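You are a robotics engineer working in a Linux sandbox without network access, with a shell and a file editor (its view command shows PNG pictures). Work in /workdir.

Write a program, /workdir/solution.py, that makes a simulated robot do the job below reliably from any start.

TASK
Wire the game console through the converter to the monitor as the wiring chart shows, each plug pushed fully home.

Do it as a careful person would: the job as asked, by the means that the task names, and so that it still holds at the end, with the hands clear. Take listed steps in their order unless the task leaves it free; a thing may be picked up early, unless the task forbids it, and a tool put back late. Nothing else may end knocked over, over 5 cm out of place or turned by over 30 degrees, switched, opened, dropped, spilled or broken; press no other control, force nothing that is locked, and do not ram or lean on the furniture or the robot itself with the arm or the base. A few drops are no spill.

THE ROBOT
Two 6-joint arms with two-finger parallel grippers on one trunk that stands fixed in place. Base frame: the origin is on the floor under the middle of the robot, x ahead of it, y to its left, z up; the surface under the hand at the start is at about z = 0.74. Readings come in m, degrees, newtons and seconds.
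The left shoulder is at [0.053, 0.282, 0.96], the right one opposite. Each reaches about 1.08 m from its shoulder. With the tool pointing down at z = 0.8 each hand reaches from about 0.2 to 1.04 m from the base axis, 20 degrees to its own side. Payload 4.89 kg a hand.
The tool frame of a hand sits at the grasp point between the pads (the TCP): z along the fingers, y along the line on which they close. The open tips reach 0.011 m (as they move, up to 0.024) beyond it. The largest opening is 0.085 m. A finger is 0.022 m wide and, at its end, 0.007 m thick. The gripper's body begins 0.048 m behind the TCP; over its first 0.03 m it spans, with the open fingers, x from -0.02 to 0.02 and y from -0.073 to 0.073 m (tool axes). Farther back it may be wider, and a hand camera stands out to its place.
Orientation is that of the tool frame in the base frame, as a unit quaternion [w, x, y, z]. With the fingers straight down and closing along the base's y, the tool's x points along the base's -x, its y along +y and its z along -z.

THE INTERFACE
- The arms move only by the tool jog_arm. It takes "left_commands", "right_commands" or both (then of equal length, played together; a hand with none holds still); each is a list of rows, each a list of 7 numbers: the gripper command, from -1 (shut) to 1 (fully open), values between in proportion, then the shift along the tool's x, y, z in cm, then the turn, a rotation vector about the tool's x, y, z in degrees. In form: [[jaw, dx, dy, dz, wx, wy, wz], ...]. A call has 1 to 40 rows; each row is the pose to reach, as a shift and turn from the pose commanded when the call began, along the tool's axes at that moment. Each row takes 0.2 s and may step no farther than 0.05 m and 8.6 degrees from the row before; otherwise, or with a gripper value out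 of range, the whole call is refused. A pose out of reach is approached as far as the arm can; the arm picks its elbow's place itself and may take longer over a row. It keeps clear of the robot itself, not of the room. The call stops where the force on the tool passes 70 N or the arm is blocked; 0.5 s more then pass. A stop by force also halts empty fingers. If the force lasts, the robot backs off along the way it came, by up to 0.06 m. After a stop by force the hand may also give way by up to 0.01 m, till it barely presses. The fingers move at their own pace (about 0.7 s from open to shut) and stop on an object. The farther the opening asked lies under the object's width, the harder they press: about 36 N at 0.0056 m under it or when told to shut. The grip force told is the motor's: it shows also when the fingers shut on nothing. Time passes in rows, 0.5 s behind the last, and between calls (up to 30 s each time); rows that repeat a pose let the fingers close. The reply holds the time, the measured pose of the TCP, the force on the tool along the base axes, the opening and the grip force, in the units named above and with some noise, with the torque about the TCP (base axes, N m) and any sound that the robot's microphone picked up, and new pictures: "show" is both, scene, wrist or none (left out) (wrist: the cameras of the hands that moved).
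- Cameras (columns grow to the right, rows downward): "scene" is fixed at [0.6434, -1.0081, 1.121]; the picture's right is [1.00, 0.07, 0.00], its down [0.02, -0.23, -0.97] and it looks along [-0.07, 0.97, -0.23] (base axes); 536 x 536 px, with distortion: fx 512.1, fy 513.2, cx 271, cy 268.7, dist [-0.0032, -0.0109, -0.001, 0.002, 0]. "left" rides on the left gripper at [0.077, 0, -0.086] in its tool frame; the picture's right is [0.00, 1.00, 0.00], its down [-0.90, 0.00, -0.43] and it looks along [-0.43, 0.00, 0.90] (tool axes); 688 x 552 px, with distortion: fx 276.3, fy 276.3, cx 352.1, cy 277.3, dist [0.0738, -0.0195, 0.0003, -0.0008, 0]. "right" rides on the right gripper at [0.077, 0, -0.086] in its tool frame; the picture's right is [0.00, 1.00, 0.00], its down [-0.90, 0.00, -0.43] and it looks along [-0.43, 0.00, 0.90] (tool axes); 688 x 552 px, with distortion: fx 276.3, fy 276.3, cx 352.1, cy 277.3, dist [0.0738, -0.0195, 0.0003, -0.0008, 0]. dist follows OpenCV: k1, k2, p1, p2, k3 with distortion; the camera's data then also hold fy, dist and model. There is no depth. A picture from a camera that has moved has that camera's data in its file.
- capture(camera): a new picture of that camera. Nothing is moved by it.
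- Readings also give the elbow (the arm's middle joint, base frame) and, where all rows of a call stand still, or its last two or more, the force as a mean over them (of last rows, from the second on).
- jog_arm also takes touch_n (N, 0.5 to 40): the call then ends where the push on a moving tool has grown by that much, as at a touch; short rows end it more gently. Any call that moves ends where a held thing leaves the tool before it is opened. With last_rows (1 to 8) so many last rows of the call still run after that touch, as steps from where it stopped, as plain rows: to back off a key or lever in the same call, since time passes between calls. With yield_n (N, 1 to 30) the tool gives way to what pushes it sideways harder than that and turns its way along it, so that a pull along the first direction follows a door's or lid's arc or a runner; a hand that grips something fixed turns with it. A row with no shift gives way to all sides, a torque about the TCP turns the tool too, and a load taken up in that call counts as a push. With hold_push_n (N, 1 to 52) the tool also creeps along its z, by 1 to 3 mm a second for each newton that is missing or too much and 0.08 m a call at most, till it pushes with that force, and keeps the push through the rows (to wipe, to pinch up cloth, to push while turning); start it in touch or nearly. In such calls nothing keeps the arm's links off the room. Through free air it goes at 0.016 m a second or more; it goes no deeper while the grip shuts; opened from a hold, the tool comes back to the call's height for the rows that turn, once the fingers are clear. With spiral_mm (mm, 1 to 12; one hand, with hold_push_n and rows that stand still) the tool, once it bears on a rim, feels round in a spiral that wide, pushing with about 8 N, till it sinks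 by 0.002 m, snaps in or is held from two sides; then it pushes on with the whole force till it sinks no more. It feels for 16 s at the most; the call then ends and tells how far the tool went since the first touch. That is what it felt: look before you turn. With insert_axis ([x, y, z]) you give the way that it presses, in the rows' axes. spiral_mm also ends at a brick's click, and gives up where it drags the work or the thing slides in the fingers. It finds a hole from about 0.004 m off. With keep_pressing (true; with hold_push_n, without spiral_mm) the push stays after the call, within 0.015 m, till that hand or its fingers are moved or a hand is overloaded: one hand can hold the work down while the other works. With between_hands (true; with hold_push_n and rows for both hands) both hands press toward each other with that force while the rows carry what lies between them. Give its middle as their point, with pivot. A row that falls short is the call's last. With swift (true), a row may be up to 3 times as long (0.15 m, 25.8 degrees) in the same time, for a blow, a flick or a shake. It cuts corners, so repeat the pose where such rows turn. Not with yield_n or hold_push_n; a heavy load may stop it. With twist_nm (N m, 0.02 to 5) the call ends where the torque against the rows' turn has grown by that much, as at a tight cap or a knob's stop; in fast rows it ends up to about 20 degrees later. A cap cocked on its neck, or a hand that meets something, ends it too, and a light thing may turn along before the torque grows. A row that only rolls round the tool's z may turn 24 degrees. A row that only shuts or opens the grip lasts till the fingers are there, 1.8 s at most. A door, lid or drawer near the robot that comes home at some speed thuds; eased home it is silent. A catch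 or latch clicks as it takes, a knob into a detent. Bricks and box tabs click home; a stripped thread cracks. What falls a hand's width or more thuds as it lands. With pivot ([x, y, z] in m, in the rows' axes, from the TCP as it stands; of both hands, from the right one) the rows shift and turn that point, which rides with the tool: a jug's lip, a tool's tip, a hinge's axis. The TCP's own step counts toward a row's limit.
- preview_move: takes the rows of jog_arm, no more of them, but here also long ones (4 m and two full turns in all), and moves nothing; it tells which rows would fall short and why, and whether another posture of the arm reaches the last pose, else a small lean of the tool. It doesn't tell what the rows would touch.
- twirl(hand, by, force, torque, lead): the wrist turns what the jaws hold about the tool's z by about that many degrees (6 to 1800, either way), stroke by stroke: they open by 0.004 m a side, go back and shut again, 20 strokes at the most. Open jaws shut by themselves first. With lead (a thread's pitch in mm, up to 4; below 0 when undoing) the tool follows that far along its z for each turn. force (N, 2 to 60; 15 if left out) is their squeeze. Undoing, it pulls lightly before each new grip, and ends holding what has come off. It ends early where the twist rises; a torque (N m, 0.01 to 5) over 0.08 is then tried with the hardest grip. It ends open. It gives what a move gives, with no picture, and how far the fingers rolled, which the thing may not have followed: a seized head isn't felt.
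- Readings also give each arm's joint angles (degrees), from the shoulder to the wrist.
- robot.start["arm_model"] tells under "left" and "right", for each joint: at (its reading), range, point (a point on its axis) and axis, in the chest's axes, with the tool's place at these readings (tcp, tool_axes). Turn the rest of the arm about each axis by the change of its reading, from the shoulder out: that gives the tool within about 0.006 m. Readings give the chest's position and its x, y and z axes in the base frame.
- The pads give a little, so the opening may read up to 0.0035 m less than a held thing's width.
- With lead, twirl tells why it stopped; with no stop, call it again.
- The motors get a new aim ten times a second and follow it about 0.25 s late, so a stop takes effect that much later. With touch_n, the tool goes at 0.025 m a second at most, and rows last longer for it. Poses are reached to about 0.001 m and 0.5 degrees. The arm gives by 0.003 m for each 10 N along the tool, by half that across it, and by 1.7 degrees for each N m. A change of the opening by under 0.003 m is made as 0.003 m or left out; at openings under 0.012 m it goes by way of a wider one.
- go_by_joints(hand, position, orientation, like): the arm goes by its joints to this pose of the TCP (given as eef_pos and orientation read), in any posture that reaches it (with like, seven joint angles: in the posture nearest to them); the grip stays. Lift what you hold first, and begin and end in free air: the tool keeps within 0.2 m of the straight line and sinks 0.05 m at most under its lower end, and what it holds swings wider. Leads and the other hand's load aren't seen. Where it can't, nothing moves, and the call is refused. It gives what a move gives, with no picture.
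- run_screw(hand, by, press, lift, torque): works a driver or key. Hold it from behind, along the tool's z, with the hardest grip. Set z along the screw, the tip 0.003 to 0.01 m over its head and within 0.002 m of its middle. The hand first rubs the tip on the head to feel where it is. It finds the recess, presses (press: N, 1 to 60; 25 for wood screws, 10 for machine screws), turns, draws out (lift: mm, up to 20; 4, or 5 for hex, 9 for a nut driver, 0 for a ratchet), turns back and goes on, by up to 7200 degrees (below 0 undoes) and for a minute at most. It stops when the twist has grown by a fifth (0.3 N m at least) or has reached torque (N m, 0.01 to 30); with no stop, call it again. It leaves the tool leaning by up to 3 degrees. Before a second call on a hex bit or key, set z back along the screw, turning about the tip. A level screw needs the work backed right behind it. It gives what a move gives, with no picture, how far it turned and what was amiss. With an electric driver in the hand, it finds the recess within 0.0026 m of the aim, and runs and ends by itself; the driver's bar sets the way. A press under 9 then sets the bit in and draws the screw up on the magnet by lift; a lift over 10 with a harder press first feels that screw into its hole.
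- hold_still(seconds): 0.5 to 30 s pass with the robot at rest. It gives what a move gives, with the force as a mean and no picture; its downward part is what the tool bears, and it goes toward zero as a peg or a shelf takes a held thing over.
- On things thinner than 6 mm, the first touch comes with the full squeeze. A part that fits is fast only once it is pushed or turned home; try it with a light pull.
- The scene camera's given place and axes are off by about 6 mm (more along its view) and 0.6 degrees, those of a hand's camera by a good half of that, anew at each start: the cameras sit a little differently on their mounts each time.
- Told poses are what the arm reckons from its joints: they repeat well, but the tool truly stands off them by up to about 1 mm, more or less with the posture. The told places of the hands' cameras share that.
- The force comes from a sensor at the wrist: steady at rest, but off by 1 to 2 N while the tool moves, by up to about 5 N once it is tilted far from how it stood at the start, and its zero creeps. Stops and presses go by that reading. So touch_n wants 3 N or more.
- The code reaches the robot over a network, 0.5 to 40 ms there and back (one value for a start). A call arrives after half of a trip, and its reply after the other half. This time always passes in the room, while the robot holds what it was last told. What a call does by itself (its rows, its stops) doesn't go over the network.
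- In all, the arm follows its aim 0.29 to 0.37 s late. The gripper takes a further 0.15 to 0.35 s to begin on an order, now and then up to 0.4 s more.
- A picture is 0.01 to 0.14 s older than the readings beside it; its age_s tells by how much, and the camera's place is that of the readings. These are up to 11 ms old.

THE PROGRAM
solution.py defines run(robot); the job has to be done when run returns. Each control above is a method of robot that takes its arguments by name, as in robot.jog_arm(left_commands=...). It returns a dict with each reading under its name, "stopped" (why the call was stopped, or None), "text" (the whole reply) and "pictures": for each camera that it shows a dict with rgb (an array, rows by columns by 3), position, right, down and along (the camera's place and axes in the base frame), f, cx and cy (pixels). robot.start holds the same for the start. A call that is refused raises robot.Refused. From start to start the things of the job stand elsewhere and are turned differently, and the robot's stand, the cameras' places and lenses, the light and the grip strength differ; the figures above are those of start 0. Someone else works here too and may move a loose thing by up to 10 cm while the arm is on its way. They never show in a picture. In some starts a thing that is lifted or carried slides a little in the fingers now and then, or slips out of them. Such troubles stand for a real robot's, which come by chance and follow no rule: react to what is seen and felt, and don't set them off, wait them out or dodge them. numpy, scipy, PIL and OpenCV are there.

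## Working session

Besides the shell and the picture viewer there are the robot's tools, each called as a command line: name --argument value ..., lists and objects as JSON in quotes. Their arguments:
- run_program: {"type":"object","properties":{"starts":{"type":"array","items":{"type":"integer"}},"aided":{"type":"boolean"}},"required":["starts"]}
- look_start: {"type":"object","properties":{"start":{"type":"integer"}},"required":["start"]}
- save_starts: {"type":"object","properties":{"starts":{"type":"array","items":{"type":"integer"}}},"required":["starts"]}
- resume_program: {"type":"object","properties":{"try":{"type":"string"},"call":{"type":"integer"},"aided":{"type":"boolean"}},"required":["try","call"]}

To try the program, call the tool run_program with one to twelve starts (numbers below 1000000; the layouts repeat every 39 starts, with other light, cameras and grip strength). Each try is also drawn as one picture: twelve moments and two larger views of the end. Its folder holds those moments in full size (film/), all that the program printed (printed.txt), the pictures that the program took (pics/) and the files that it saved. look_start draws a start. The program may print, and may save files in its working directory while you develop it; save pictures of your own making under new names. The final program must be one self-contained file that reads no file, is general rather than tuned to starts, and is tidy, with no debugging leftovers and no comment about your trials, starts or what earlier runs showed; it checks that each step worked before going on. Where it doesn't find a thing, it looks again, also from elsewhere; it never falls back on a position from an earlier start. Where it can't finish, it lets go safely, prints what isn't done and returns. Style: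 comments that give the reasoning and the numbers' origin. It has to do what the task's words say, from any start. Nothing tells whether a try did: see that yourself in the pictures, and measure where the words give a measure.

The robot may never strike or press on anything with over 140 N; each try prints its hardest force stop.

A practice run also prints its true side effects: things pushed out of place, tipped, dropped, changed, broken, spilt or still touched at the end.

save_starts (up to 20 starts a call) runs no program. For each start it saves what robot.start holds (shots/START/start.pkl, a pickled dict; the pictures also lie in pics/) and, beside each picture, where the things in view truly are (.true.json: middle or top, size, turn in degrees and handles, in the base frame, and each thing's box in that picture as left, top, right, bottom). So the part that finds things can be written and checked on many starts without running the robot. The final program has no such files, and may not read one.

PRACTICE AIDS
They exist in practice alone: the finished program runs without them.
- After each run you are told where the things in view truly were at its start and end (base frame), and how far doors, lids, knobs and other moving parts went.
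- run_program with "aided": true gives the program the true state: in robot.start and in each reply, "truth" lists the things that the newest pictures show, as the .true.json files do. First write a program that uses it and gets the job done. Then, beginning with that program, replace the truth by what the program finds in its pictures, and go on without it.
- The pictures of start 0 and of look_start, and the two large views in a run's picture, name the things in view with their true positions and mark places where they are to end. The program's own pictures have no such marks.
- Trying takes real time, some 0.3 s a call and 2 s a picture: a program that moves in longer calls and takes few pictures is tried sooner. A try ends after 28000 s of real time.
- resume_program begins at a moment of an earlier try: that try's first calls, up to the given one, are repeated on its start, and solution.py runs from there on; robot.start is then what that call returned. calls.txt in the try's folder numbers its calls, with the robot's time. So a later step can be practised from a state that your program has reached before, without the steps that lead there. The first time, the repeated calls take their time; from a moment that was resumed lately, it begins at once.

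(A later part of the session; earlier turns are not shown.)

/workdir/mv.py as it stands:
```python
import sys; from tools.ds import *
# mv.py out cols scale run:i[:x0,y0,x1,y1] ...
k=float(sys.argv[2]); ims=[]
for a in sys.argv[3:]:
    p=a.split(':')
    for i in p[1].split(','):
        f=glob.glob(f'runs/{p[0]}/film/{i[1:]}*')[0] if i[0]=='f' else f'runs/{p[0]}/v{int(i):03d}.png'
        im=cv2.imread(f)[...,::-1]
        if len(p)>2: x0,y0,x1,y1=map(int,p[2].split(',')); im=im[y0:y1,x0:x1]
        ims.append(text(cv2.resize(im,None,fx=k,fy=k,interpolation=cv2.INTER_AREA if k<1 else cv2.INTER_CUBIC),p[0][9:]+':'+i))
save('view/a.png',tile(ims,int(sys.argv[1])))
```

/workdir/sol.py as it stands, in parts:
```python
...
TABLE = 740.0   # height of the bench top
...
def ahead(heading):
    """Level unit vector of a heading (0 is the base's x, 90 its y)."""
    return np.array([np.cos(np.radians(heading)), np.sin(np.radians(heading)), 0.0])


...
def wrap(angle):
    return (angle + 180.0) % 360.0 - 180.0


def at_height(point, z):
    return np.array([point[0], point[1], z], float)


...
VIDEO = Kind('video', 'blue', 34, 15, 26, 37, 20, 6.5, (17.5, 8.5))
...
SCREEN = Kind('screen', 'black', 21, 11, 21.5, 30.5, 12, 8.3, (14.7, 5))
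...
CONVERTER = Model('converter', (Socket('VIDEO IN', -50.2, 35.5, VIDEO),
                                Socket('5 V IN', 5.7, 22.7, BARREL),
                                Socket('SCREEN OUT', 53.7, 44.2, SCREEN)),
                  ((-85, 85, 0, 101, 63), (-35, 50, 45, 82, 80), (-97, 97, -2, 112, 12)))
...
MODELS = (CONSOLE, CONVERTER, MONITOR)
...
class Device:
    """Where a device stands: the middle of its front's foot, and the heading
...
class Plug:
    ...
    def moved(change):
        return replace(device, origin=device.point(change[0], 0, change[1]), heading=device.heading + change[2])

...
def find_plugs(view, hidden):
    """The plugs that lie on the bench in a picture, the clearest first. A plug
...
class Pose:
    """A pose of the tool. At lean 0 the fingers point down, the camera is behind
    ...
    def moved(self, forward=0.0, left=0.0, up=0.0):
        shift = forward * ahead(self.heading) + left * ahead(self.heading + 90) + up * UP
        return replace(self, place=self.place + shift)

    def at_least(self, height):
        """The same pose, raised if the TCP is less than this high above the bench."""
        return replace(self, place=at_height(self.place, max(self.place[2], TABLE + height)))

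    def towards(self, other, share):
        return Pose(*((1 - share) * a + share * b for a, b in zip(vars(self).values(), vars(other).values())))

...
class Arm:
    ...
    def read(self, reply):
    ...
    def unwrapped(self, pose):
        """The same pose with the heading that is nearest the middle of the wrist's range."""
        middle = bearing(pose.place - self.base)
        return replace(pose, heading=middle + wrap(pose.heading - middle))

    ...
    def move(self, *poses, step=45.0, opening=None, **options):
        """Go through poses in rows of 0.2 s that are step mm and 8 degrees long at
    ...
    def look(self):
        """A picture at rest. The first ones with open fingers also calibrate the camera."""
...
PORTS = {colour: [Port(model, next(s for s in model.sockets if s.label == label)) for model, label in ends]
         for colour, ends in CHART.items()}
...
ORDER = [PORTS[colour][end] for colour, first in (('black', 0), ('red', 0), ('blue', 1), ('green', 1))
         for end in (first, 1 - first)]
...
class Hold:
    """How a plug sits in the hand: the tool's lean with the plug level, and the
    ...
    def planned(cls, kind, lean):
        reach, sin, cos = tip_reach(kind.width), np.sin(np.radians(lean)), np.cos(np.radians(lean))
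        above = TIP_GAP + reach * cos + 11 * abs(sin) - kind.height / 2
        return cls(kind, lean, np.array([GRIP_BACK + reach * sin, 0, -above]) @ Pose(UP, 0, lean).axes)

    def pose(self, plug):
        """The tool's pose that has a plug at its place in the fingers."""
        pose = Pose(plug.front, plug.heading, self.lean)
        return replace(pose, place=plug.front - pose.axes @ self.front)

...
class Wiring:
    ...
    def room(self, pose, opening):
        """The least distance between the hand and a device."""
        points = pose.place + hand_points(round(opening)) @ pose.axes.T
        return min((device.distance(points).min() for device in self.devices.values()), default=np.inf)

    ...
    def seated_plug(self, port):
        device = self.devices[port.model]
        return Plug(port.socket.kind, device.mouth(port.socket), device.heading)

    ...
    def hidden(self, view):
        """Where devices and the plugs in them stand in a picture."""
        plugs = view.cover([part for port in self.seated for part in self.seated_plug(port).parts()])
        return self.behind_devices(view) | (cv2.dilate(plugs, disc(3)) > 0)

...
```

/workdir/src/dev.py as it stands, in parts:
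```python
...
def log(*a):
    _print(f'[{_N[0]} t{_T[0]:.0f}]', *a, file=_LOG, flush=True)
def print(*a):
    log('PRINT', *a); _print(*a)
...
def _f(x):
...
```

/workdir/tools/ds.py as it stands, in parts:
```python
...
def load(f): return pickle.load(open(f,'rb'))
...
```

View /workdir/view/a.png

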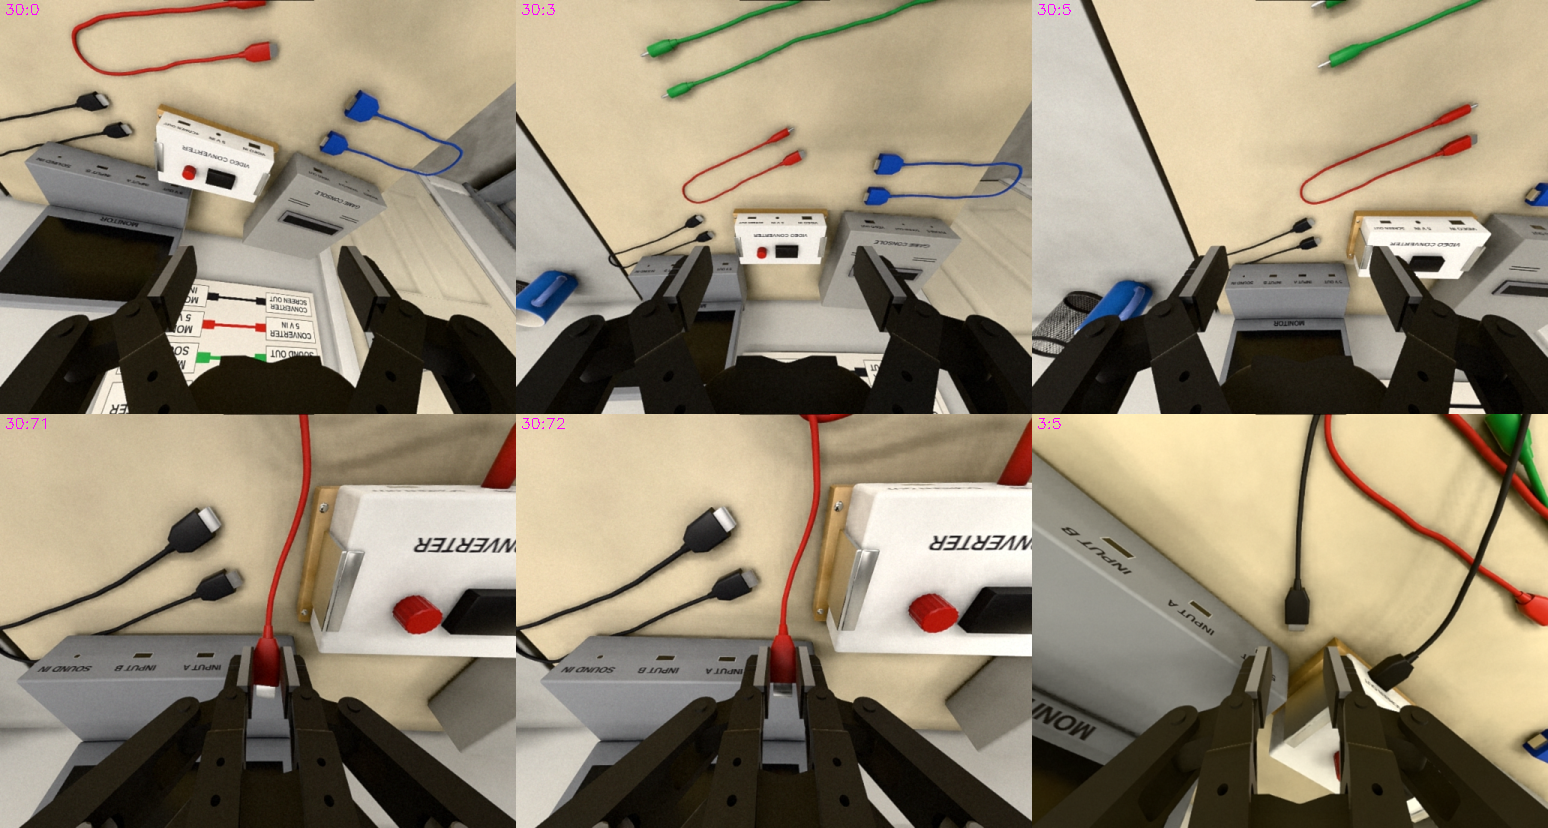

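```bash
cd /workdir; python mv.py 4 0.55 011_start30:6,87,88,89,90,95,97,101; ./lg 011_start30 243 247 120 | cut -c1-150; grep -n "sound \[" runs/011_start30/log.txt | sed -E 's/.*(\[[0-9]+ t[0-9]+\]) [a-z_]+ .*(<sound [^>]*>).*/\1 \2/' | awk 'NR%9==1' | tr '\n' ' '; grep PRINT runs/011_start30/log.txt | tail -5; python - <<'E'
import pickle,numpy as np
np.set_printoptions(suppress=True,precision=3,linewidth=150)
s=pickle.load(open('/workdir/shots/0/start.pkl','rb'))
for side in('right','left'):
    m=s['arm_model'][side]
    print(side); print(np.c_[m['at'],m['range'],m['point'],m['axis']]); print(m['tcp'],m['tool_axes'])
E
```

```text
[243] r 2 P[504,-205,790.8] h-5.6 l-0.1 F [-6,0,1.0] w 34.0 
[244] r 1 P[504,-205,790.8] h-5.6 l-0.1 F [0,0,-0.4] w 44.0 
[245] r 4 P[503,-205,849.3] h-5.6 l-0.0 F [1,0,0.0] w 44.0 
[245] choose_plug ( monitor SOUND IN) -> <sound [261,-541.7] h-73 s0.84>
[246] r 13 P[267,-559,831.1] h-73.2 l0.2 F [0,1,1.0] w 20.8 
[247] VIEW 87 inspect
[247] note_plugs -> ()
[247] PRINT monitor SOUND IN: the plug is no longer there
[17 t53] <sound [266.1, -540.7] h-74 s0.86> [51 t132] <sound [310.4, -531.0] h-71 s0.88> [83 t206] <sound [310.5, -530.2] h-71 s0.89> [116 t280] <sound [311.0, -531.3] h-70 s0.88> [152 t366] <sound [306.3, -520.5] h-75 s0.68> [257 t651] <sound [261.4, -541.7] h-74 s0.85> [275 t686] <sound [306.3, -533.0] h-71 s0.83> [259 t657] PRINT monitor SOUND IN: the plug is no longer there
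[268 t674] PRINT console SOUND OUT: the fingers did not close on the plug
[296 t798] PRINT console SOUND OUT: the plug did not go in
[298 t801] PRINT console SOUND OUT: the plug is no longer there
[313 t834] PRINT console SOUND OUT: no loose sound plug in sight
right
[[   8.28  -170.     170.       0.06    -0.42     0.       0.       0.       1.   ]
 [  10.41   -95.     112.       0.04    -0.283    0.      -0.144    0.99     0.   ]
 [   0.       0.       0.       0.04    -0.283    0.       0.       0.       0.   ]
 [  83.83     2.     164.       0.135   -0.402    0.418   -0.144    0.99     0.   ]
 [  94.24   -66.     273.       0.522   -0.346    0.389    0.144   -0.99     0.   ]
 [  90.01  -170.     170.       0.504   -0.22     0.389   -0.99    -0.144    0.   ]
 [   8.29  -175.     175.       0.603   -0.206    0.289   -0.      -0.      -1.   ]]
[0.6025, -0.2056, 0.1469] [[-1.0, 0.0001, 0.0001], [0.0001, 1.0, -0.0002], [-0.0001, -0.0002, -1.0]]
left
[[   2.74  -170.     170.       0.06     0.42     0.       0.       0.      -1.   ]
 [   6.32   -95.     112.       0.053    0.282    0.       0.048    0.999    0.   ]
 [   0.       0.       0.       0.053    0.282    0.       0.       0.       0.   ]
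 [  91.12     2.     164.       0.106    0.411    0.422    0.048    0.999    0.   ]
 [  97.48   -66.     273.       0.495    0.392    0.372   -0.048   -0.999    0.   ]
 [  90.02  -170.     170.       0.489    0.265    0.372    0.999   -0.048    0.001]
 [   2.77  -175.     175.       0.589    0.261    0.272   -0.001   -0.       1.   ]]
[0.5886, 0.2607, 0.1296] [[-1.0, -0.0006, -0.0006], [-0.0006, 1.0, 0.0003], [0.0006, 0.0003, -1.0]]
```

View /workdir/view/a.png

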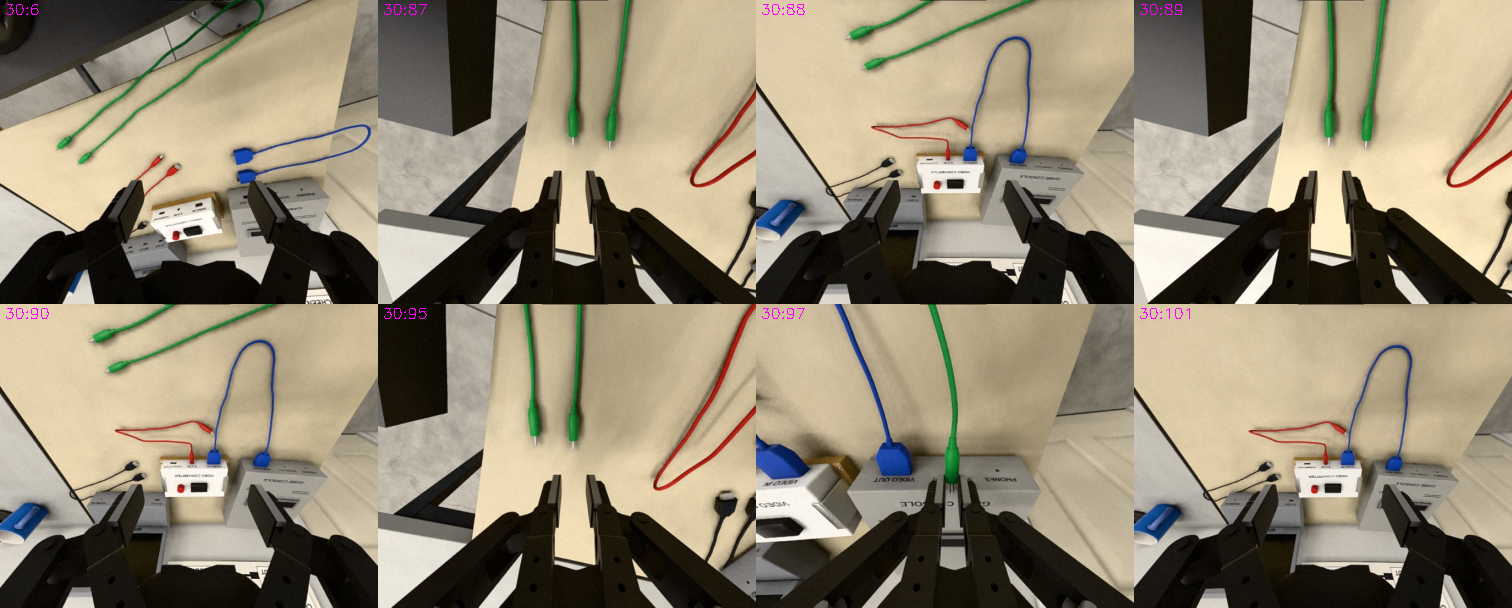

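```bash
cd /workdir; ./lg 011_start30 263 284 135 | grep -v "note_\|VIEW\|plan\|aim_at"; python mv.py 3 1.6 011_start30:97,98,99:250,60,450,330
```

```text
[263] inspect -> (<sound [306,-532.7] h-71 s0.82> view95)
[263] landing -> (-15.00 0.00 21.30)
[264] r 5 P[300,-518,805.6] h-70.9 l0.1 F [0,1,0.6] w 22.0 
[265] r 12 T8 P[300,-518,805.7] h-70.9 l0.1 F [-0,1,0.3] w 22.0 
[266] r 1 P[300,-518,805.7] h-70.9 l0.1 F [-0,1,0.1] w 0.0 
[267] r 1 P[300,-518,805.7] h-70.9 l0.1 F [-0,1,0.1] w 20.8 
[268] r 4 P[301,-515,863.9] h-70.9 l-0.1 F [0,0,-0.7] w 20.8 
[268] PRINT console SOUND OUT: the fingers did not close on the plug
[268] choose_plug ( console SOUND OUT) -> <sound [306,-532.7] h-71 s0.82>
[269] r 3 P[313,-552,830.7] h-70.9 l-0.1 F [0,0,0.8] w 20.8 
[270] inspect -> (<sound [306,-533.0] h-71 s0.83> view96)
[270] landing -> (28.70 0 0.00)
[271] r 4 P[316,-560,781.1] h-70.9 l-0.1 F [-0,0,0.5] w 0.0 
[272] r 5 T8 P[316,-560,765.4] h-70.9 l-0.1 F [0,0,0.6] w 0.0 
[273] r 1 P[316,-559,765.3] h-70.9 l-0.1 F [0,0,0.8] w 18.8 
[274] r 8 P[308,-538,765.2] h-70.9 l-0.0 F [0,0,-0.2] w 18.8 
[275] r 1 P[308,-538,765.2] h-70.9 l-0.0 F [0,0,-0.1] w 11.6 
[275] pick -> (<sound [306,-533.0] h-71 s0.83> H(sound l0 [6,-0,19.6]))
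[276] r 14 T7 P[497,-141,837.8] h-5.8 l12.0 F [0,0,0.6] w 11.6 
[277] offset ( view97 sound arr) -> (0.71 -0.32)
[277] refit <console [524,-151.0] h-5.6 s0.96 v0.45> -> True <console [524,-150.8] h-5.6 s0.96 v0.64>
[278] r 4 P[512,-141,792.8] h-5.7 l0.0 F [0,-0,0.3] w 11.6 
[279] r 20 T24 P[514,-142,792.6] h-5.7 l0.0 F [0,-0,-0.1] w 11.6 TOUCH
[279] press_home -> False
[280] r 10 P[481,-139,793.2] h-5.7 l0.0 F [1,0,0.8] w 11.6 
[281] r 6 T7 P[495,-139,839.2] h-5.8 l11.8 F [-0,0,0.0] w 11.6 
[282] offset ( view98 sound arr) -> (0.71 -0.25)
[282] refit <console [524,-150.8] h-5.6 s0.96 v0.64> -> True <console [526,-150.7] h-5.8 s0.96 v0.64>
[283] r 4 P[513,-141,794.1] h-5.7 l0.1 F [0,0,0.8] w 11.6 
[284] r 5 {'hold_push_n': 10,'spiral_mm': 5,'insert_axis': [-1,-0,0.0]} P[517,-140,800.9] h-5.7 l-0.5 F [-8,3,-3.3] w 11.6 {'the right 
[284] : [[1,0,0.0002],[0,1,-0.0001],[-0.0002,0.0001,1.0]]
```

View /workdir/view/a.png

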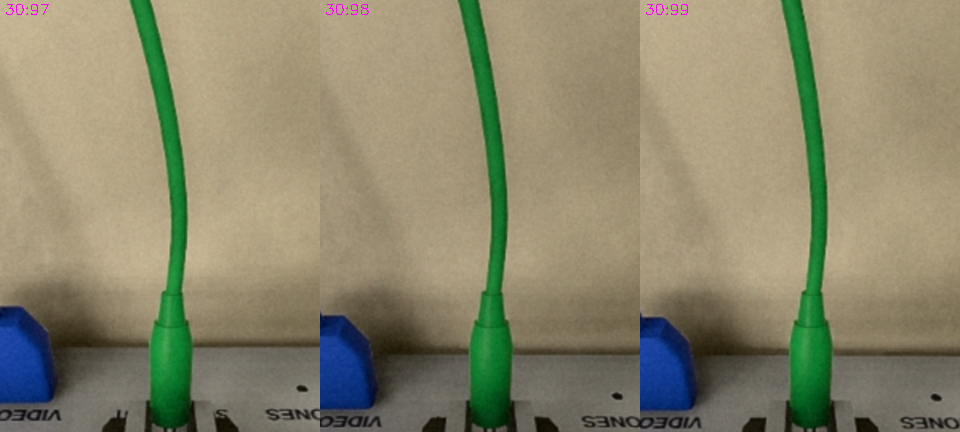

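```bash
cd /workdir
cat build.sh; cat src/x1.py; sed -n 58,66p runs/011_start0/calls.txt | cut -c1-150; ./lg 011_start0 59 64 | grep -v note_
```

```text
#!/bin/bash
# build.sh [dev-part]: concatenates the parts
cd /workdir; cat src/p[0-9]*.py > sol.py
if [ -n "$1" ]; then cat sol.py "$@" > solution.py; fi

def _work(self):
    self.find_devices()
    m=self.devices[MONITOR]; arm=self.arm
    def at(gap,up=0):
        p=Pose(np.zeros(3),m.heading-90,20)
        corner=p.axes@np.array([-11,0,tip_reach(50)])
        return self.unwrapped(arm,replace(p,place=m.point(-114-gap,25+up,72)-corner))
    log('room',self.room(at(12),50),self.room(at(12,60),50),self.reaches(arm,at(12)))
    self.travel(at(25,70),50,200); arm.look()
    arm.move(at(12,0),step=10,touch_n=8)
    for k in range(1,10):
        ok=arm.move(at(-10*k+5),step=2.5)
        if not ok: break
    arm.move(arm.pose.moved(-20),arm.pose.moved(-25,0,80))
    del self.devices[MONITOR]
    self.find_devices()
Wiring.work=_work
58 154.4 s jog_arm
59 155.5 s jog_arm
60 158.8 s jog_arm
61 160.4 s jog_arm
62 162.6 s jog_arm
63 172.1 s jog_arm
64 180.6 s jog_arm
65 182.9 s jog_arm
66 184.2 s jog_arm
[59] VIEW 12 inspect
[59] inspect -> (<video [482,21.1] h-80 s0.95> view12)
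[59] plan -> H(video l0 [-15,0,16.7])
[59] landing -> (-15.00 0.00 44.00)
[60] r 5 P[479,35,779.4] h-79.8 l0.2 F [0,0,0.5] w 44.1 
[61] r 5 T8 P[479,34,764.1] h-79.8 l0.2 F [-0,0,0.5] w 44.1 
[62] r 1 P[479,34,764.3] h-79.8 l0.1 F [-0,0,0.7] w 33.9 
[62] pick -> (<video [482,21.1] h-80 s0.95> H(video l0 [-13,0,16.8]))
[63] r 21 T7 P[614,31,838.0] h31.8 l10.8 F [0,1,-0.2] w 33.9 TOUCH
[64] r 19 T10 P[479,34,790.5] h-79.8 l0.6 F [0,0,0.1] w 33.9 
```

```bash
cd /workdir; cat > src/xh.py <<'E'

# experiment harness for resumed runs
class _R:
    def __init__(s, robot, start): s.r = robot; s.start = start
    def __getattr__(s, n): return getattr(s.r, n)
def resumed(robot, layout, runname, view):
    J = Wiring(_R(robot, _pk.load(open(f'/workdir/shots/{layout}/start.pkl', 'rb'))))
    d = _pk.load(open(f'/workdir/runs/{runname}/views.pkl', 'rb'))[view]
    for a in J.arms:
        a.read(robot.start); a.aim = a.pose = a.unwrapped(a.pose); a.jaw = 1.0 if a.opening > 84 else 2 * a.opening / 85 - 1
        if a.side == d['side']: J.arm = a; a.mount = d['mount']; a.open_pictures *= 4
    J.devices = {m: Device(m, o, h) for n, o, h in d['devices'] for m in MODELS if m.name == n}
    J.seated = {p for p in ORDER if str(p) in d['seated']}
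    return J
E
cat > src/x2.py <<'E'
def _run(robot):
    J = resumed(robot, 0, '011_start0', 12); arm = J.arm; arm.jaw = -1.0
    for rows in ([[-1, 0, 0, -10, 0, 0, 0], [-1, 0, 0, -70, 0, 0, 0], [-1, 0, 0, -10, 0, 0, 0]], [[-1, 0, 0, -10, 0, 0, 0]], [[-1, 0, 0, -10, 0, 0, 0], [-1, 0, 0, -10, 0, 0, 170], [-1, 0, 0, -10, 0, 0, 340]]):
        r = robot.preview_move(right_commands=rows); log({k: v for k, v in r.items() if k != 'pictures'})
    port = PORTS['blue'][1]; hold = Hold.planned(VIDEO, 0)
    home = arm.unwrapped(hold.pose(J.seated_plug(port)))
    arm.move(arm.aim.moved(up=30), replace(home, heading=arm.aim.heading).moved(up=0).towards(arm.aim, .7).at_least(55))
    a = arm.aim; b = home.moved(-30)
    b = replace(b, heading=a.heading + wrap(b.heading - a.heading))
    for s in np.arange(1, 11) / 10:
        arm.move(a.towards(b, s), step=5)
        if np.linalg.norm(arm.force) > 25: break
    arm.look()
    # pull on along the row, to see what frees the loop
    for k in range(14):
        arm.move(arm.aim.moved(-5, -10), step=4)
        if np.linalg.norm(arm.force) > 35: break
    arm.look()
    arm.move(arm.aim.moved(0, 60, 80)); arm.look()
E
./build.sh src/dev.py src/xh.py src/x2.py
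```

```text
(no output)
```

resume_program --try "011_start0" --call 62

```text
start 0: the program ran to its end; ended at 203 s after 32 calls; force stops 0; side effects: rig video a is still touched; picture: runs/012_start0/film.png
truly, at the start (base frame, m): video lead middle [0.488, 0.18, 0.743]; video lead plug middle [0.479, 0.04, 0.747], turned -171.0 degrees; video lead plug middle [0.542, 0.05, 0.747], turned -171.0 degrees; sound lead middle [0.493, -0.089, 0.742]; sound lead plug middle [0.614, -0.259, 0.746], turned -162.0 degrees; sound lead plug middle [0.655, -0.246, 0.746], turned -162.0 degrees; power lead middle [0.688, -0.153, 0.742]; power lead plug middle [0.584, -0.095, 0.746], turned 65.0 degrees; power lead plug middle [0.603, -0.056, 0.745], turned 65.0 degrees; screen lead middle [0.818, -0.242, 0.742]; screen lead plug middle [0.724, -0.135, 0.745], turned 32.0 degrees; screen lead plug middle [0.762, -0.112, 0.745], turned 32.0 degrees; light switch rocker middle [0.837, 0.342, 1.193], turned to 7.0 degrees (shut -7.0, open 7.0); game console middle [0.602, 0.251, 0.774], turned -41.0 degrees; door lever middle [0.573, 0.66, 1.021], turned to -0.0 degrees (shut 0.0, open 40.0)
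truly, at the end (base frame, m): video lead middle [0.514, 0.047, 0.774]; video lead plug middle [0.633, -0.083, 0.854], turned -46.0 degrees; video lead plug middle [0.547, 0.083, 0.748], turned -139.0 degrees; sound lead middle [0.492, -0.089, 0.742]; sound lead plug middle [0.614, -0.259, 0.746], turned -162.0 degrees; sound lead plug middle [0.656, -0.245, 0.746], turned -162.0 degrees; power lead middle [0.686, -0.112, 0.761]; power lead plug middle [0.692, 0.008, 0.774], turned -41.0 degrees; power lead plug middle [0.804, -0.077, 0.774], turned -52.0 degrees; screen lead middle [0.711, -0.189, 0.755]; screen lead plug middle [0.725, -0.025, 0.774], turned -45.0 degrees; screen lead plug middle [0.873, -0.165, 0.774], turned -52.0 degrees; door lever middle [0.573, 0.66, 1.021], turned to -0.0 degrees (shut 0.0, open 40.0); rig monitor middle [0.926, -0.087, 0.852], turned -52.0 degrees; game console middle [0.578, 0.227, 0.774], turned -21.0 degrees; door middle [0.369, 0.864, 0.999], turned to 0.0 degrees (shut 0.0, open 100.0)
truly, parts that move: light switch rocker turns from -7 (shut) to 7 (open) degrees: 7 at the start, 7 to 7 on the way, 7 at the end; door lever turns from 0 (shut) to 40 (open) degrees: -0 at the start, -0 to -0 on the way, -0 at the end; door turns from 0 (shut) to 100 (open) degrees: 0 at the start, 0 to 0 on the way, 0 at the end
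t 202.8 seated 4
```

```bash
cd /workdir; head -3 runs/012_start0/log.txt | cut -c1-700; ./lg 012_start0 1 40 100 | cut -c1-90; python mv.py 3 0.7 012_start0:0,1,2
```

```text
[0 t0] {'stopped': None, 'text': 'right hand would fall short: row 2, 3 (row 2: joint 3 at its end (1 is at the shoulder); short by 0.105 m and 0.0 degrees; another posture of the arm reaches the last pose)', 'right hand would fall short': 'row 2, 3 (row 2: joint 3 at its end (1 is at the shoulder); short by 0.105 m and 0.0 degrees; another posture of the arm reaches the last pose)'}
[0 t0] {'stopped': None, 'text': 'every row is in reach', 'every row is in reach': ''}
[0 t0] {'stopped': None, 'text': 'right hand would fall short: row 2, 3 (row 2: joint 6 at its end (1 is at the shoulder); short by 0.001 m and 109.0 degrees; another posture of the arm reaches the last pose)', 'right hand would fall short': 'row 2, 3 (row 2: joint 6 at its end (1 is at the shoulder); short by 0.001 m and 109.0 degrees; another posture of the arm reaches the last pose)'}
[1] r 4 P[530,39,794.7] h-79.8 l0.2 F [-0,0,0.1] w 33.9 
[2] r 3 P[540,37,794.5] h-67.6 l0.2 F [-1,-0,0.5] w 33.9 
[3] r 3 P[550,36,794.1] h-54.8 l-0.2 F [0,-0,-0.3] w 33.9 
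[4] r 3 P[560,35,793.6] h-42.6 l0.0 F [-0,0,1.1] w 33.9 
[5] r 3 P[570,34,793.1] h-30.1 l0.0 F [-0,-0,0.1] w 33.9 
[6] r 3 P[580,33,793.0] h-17.7 l0.1 F [0,0,0.1] w 33.9 
[7] r 3 P[590,32,792.7] h-5.0 l0.1 F [0,0,0.1] w 33.9 
[8] r 3 P[599,31,792.1] h7.3 l0.1 F [0,0,0.3] w 33.9 
[9] r 3 P[609,29,792.0] h19.7 l-0.0 F [0,-0,0.1] w 33.9 
[10] r 3 P[618,29,791.0] h32.3 l0.1 F [0,2,-0.3] w 33.9 
[11] r 4 P[627,29,791.0] h44.5 l0.0 F [1,7,-1.2] w 33.9 
[12] VIEW 0 _run
[13] r 4 P[631,20,790.8] h44.3 l0.1 F [2,10,-1.2] w 33.9 
[14] r 4 P[634,9,790.6] h44.4 l0.1 F [3,10,-1.5] w 33.9 
[15] r 4 P[637,-1,790.6] h44.4 l0.1 F [2,9,-1.3] w 33.9 
[16] r 4 P[640,-10,790.8] h44.3 l0.2 F [3,14,-1.5] w 33.9 
[17] r 4 P[643,-21,790.6] h44.2 l0.2 F [3,13,-1.2] w 33.9 
[18] r 4 P[648,-32,790.5] h44.5 l-0.0 F [3,10,-0.9] w 33.9 
[19] r 4 P[652,-43,790.4] h44.4 l0.1 F [2,10,-0.3] w 33.9 
[20] r 4 P[655,-53,790.6] h44.4 l0.1 F [3,11,-0.9] w 33.9 
[21] r 4 P[657,-61,789.7] h43.9 l0.2 F [5,21,-1.5] w 33.9 
[22] r 4 P[658,-68,789.7] h44.3 l0.4 F [8,32,-2.7] w 33.9 
[23] r 4 P[660,-78,789.5] h44.2 l0.3 F [7,32,-2.8] w 33.9 
[24] r 4 P[665,-91,789.3] h44.2 l0.2 F [6,26,-2.7] w 33.9 
[25] r 4 P[669,-102,789.2] h44.2 l0.2 F [5,27,-2.5] w 33.9 
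[26] r 4 P[672,-112,789.4] h44.2 l0.2 F [5,28,-2.8] w 33.9 
[27] VIEW 1 _run
[28] r 4 P[636,-79,871.3] h45.0 l-0.1 F [-0,-0,-0.5] w 33.9 
[29] VIEW 2 _run
```

View /workdir/view/a.png

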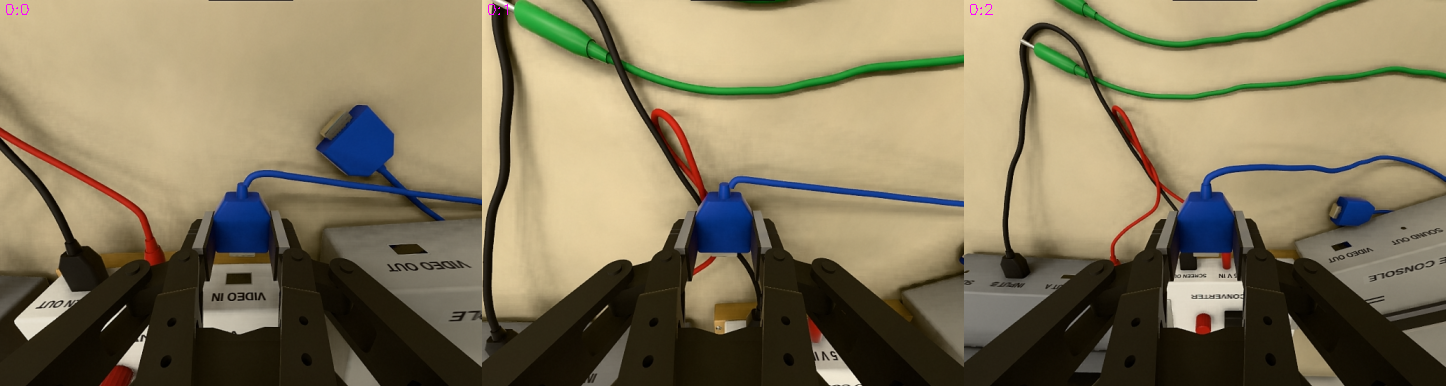

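```bash
cd /workdir; cat > src/x2.py <<'E'
def _run(robot):
    J = resumed(robot, 20, '011_start20', 6); arm = J.arm
    hd = J.devices[CONVERTER].heading
    def see():
        v = arm.look(); hid = J.hidden(v) if J.hidden(v).mean() < .8 else np.zeros(v.shape, bool)
        p = [p for p in find_plugs(v, hid) if p.kind is SCREEN][0]; log('plug', _f(p)); return p
    p = see()
    for push in (3, 8, 20):
        top = arm.unwrapped(Pose(at_height(p.middle + 3 * ahead(p.heading), TABLE + 30), hd, 0))
        log('room', J.room(top, 0))
        arm.move(arm.aim.at_least(110)); arm.move(top.moved(up=50), top.moved(up=12), opening=0)
        arm.move(top, step=2, touch_n=3)
        arm.move(arm.aim.moved(-10), step=2, hold_push_n=push)
        arm.move(arm.aim.moved(-10), step=2, hold_push_n=push)
        arm.move(arm.aim.moved(up=60))
        arm.move(arm.unwrapped(Hold.planned(SCREEN, 0).pose(p).moved(25, 0, 90)), opening=31)
        p = see()
E
./build.sh src/dev.py src/xh.py src/x2.py
```

```text
(no output)
```

resume_program --try "011_start20" --call 29

```text
start 20: the program ran to its end; ended at 139 s after 23 calls; force stops 0; side effects: none; picture: runs/013_start20/film.png
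truly, at the start (base frame, m): video lead middle [0.475, 0.086, 0.743]; video lead plug middle [0.548, -0.033, 0.747], turned -135.0 degrees; video lead plug middle [0.594, 0.012, 0.747], turned -135.0 degrees; sound lead middle [0.338, 0.031, 0.74]; sound lead plug middle [0.475, -0.145, 0.746], turned -136.0 degrees; sound lead plug middle [0.507, -0.115, 0.746], turned -136.0 degrees; power lead middle [0.673, -0.193, 0.742]; power lead plug middle [0.567, -0.124, 0.746], turned 47.0 degrees; power lead plug middle [0.598, -0.092, 0.745], turned 47.0 degrees; screen lead middle [0.847, -0.165, 0.742]; screen lead plug middle [0.72, -0.102, 0.745], turned 55.0 degrees; screen lead plug middle [0.746, -0.066, 0.745], turned 55.0 degrees; game console middle [0.667, 0.293, 0.774], turned -45.0 degrees; light switch rocker middle [0.837, 0.342, 1.193], turned to 7.0 degrees (shut -7.0, open 7.0); door lever middle [0.573, 0.66, 1.021], turned to -0.0 degrees (shut 0.0, open 40.0)
truly, at the end (base frame, m): video lead middle [0.475, 0.086, 0.743]; video lead plug middle [0.548, -0.033, 0.747], turned -135.0 degrees; video lead plug middle [0.594, 0.012, 0.747], turned -135.0 degrees; sound lead middle [0.338, 0.031, 0.74]; sound lead plug middle [0.475, -0.145, 0.746], turned -136.0 degrees; sound lead plug middle [0.507, -0.115, 0.746], turned -136.0 degrees; power lead middle [0.673, -0.193, 0.742]; power lead plug middle [0.567, -0.124, 0.746], turned 47.0 degrees; power lead plug middle [0.598, -0.092, 0.745], turned 46.0 degrees; screen lead middle [0.717, -0.177, 0.75]; screen lead plug middle [0.725, -0.025, 0.774], turned -45.0 degrees; screen lead plug middle [0.71, -0.09, 0.745], turned 45.0 degrees; door lever middle [0.573, 0.66, 1.021], turned to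 -0.0 degrees (shut 0.0, open 40.0); rig monitor middle [0.992, 0.028, 0.852], turned -43.0 degrees; door middle [0.369, 0.864, 0.999], turned to 0.0 degrees (shut 0.0, open 100.0); game console middle [0.667, 0.293, 0.774], turned -45.0 degrees
truly, parts that move: light switch rocker turns from -7 (shut) to 7 (open) degrees: 7 at the start, 7 to 7 on the way, 7 at the end; door lever turns from 0 (shut) to 40 (open) degrees: -0 at the start, -0 to -0 on the way, -0 at the end; door turns from 0 (shut) to 100 (open) degrees: 0 at the start, 0 to 0 on the way, 0 at the end
t 139.1 seated 1
```

```bash
cd /workdir; ./lg 013_start20 0 40 130 | grep -v VIEW
```

```text
[1] plug <screen [738,-45.4] h110 s0.91>
[1] room 7.103720808967673
[2] r 2 P[748,-74,849.6] h110.1 l-0.0 F [-0,-0,-0.3] w 30.8 
[3] r 11 P[742,-57,781.7] h45.0 l-0.1 F [0,-0,0.2] w 0.0 
[4] r 7 T3 P[742,-57,774.8] h45.0 l-0.1 F [0,0,1.1] w 0.0 TOUCH
[5] r 6 {'hold_push_n': 3.0} P[736,-63,774.8] h45.0 l-0.0 F [1,-0,2.6] w 0.0 
[6] r 6 {'hold_push_n': 3.0} P[729,-70,774.8] h45.0 l-0.0 F [1,-0,2.5] w 0.0 
[7] r 3 P[729,-71,833.7] h45.0 l-0.1 F [0,-0,-0.2] w 0.0 
[8] r 10 P[735,-36,854.6] h110.0 l0.1 F [-0,-0,-0.5] w 30.8 
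[9] plug <screen [724,-58.2] h118 s0.81>
[9] room 24.9711301572435
[10] r 11 P[729,-68,781.2] h45.0 l0.1 F [0,0,0.4] w 0.0 
[11] r 7 T3 P[729,-69,774.6] h45.0 l-0.0 F [0,0,0.8] w 0.0 TOUCH
[12] r 6 {'hold_push_n': 8.0} P[723,-74,774.9] h45.0 l0.4 F [3,0,6.6] w 0.0 
[13] r 6 {'hold_push_n': 8.0} P[717,-81,774.8] h45.0 l0.5 F [4,0,7.9] w 0.0 
[14] r 3 P[715,-82,830.6] h45.0 l0.1 F [0,-0,0.1] w 0.0 
[15] r 11 P[719,-49,854.7] h118.2 l-0.2 F [-0,-0,-0.6] w 30.8 
[16] plug <screen [711,-68.7] h128 s0.83>
[16] room 39.14565102473325
[17] r 12 P[719,-78,781.7] h45.0 l-0.1 F [0,-0,0.8] w 0.0 
[18] r 7 T3 P[719,-78,774.9] h45.0 l-0.1 F [-0,0,0.5] w 0.0 TOUCH
[19] r 6 {'hold_push_n': 20.0} P[716,-81,774.7] h45.0 l0.9 F [9,1,20.4] w 0.0 
[20] r 6 {'hold_push_n': 20.0} P[709,-88,774.6] h45.0 l0.9 F [9,-0,19.2] w 0.0 
[21] r 3 P[705,-91,823.6] h45.0 l-0.1 F [0,-0,0.0] w 0.0 
[22] r 13 P[706,-61,854.8] h127.7 l-0.2 F [-0,-0,-0.3] w 30.8 
[23] plug <screen [699,-79.1] h135 s0.87>
```

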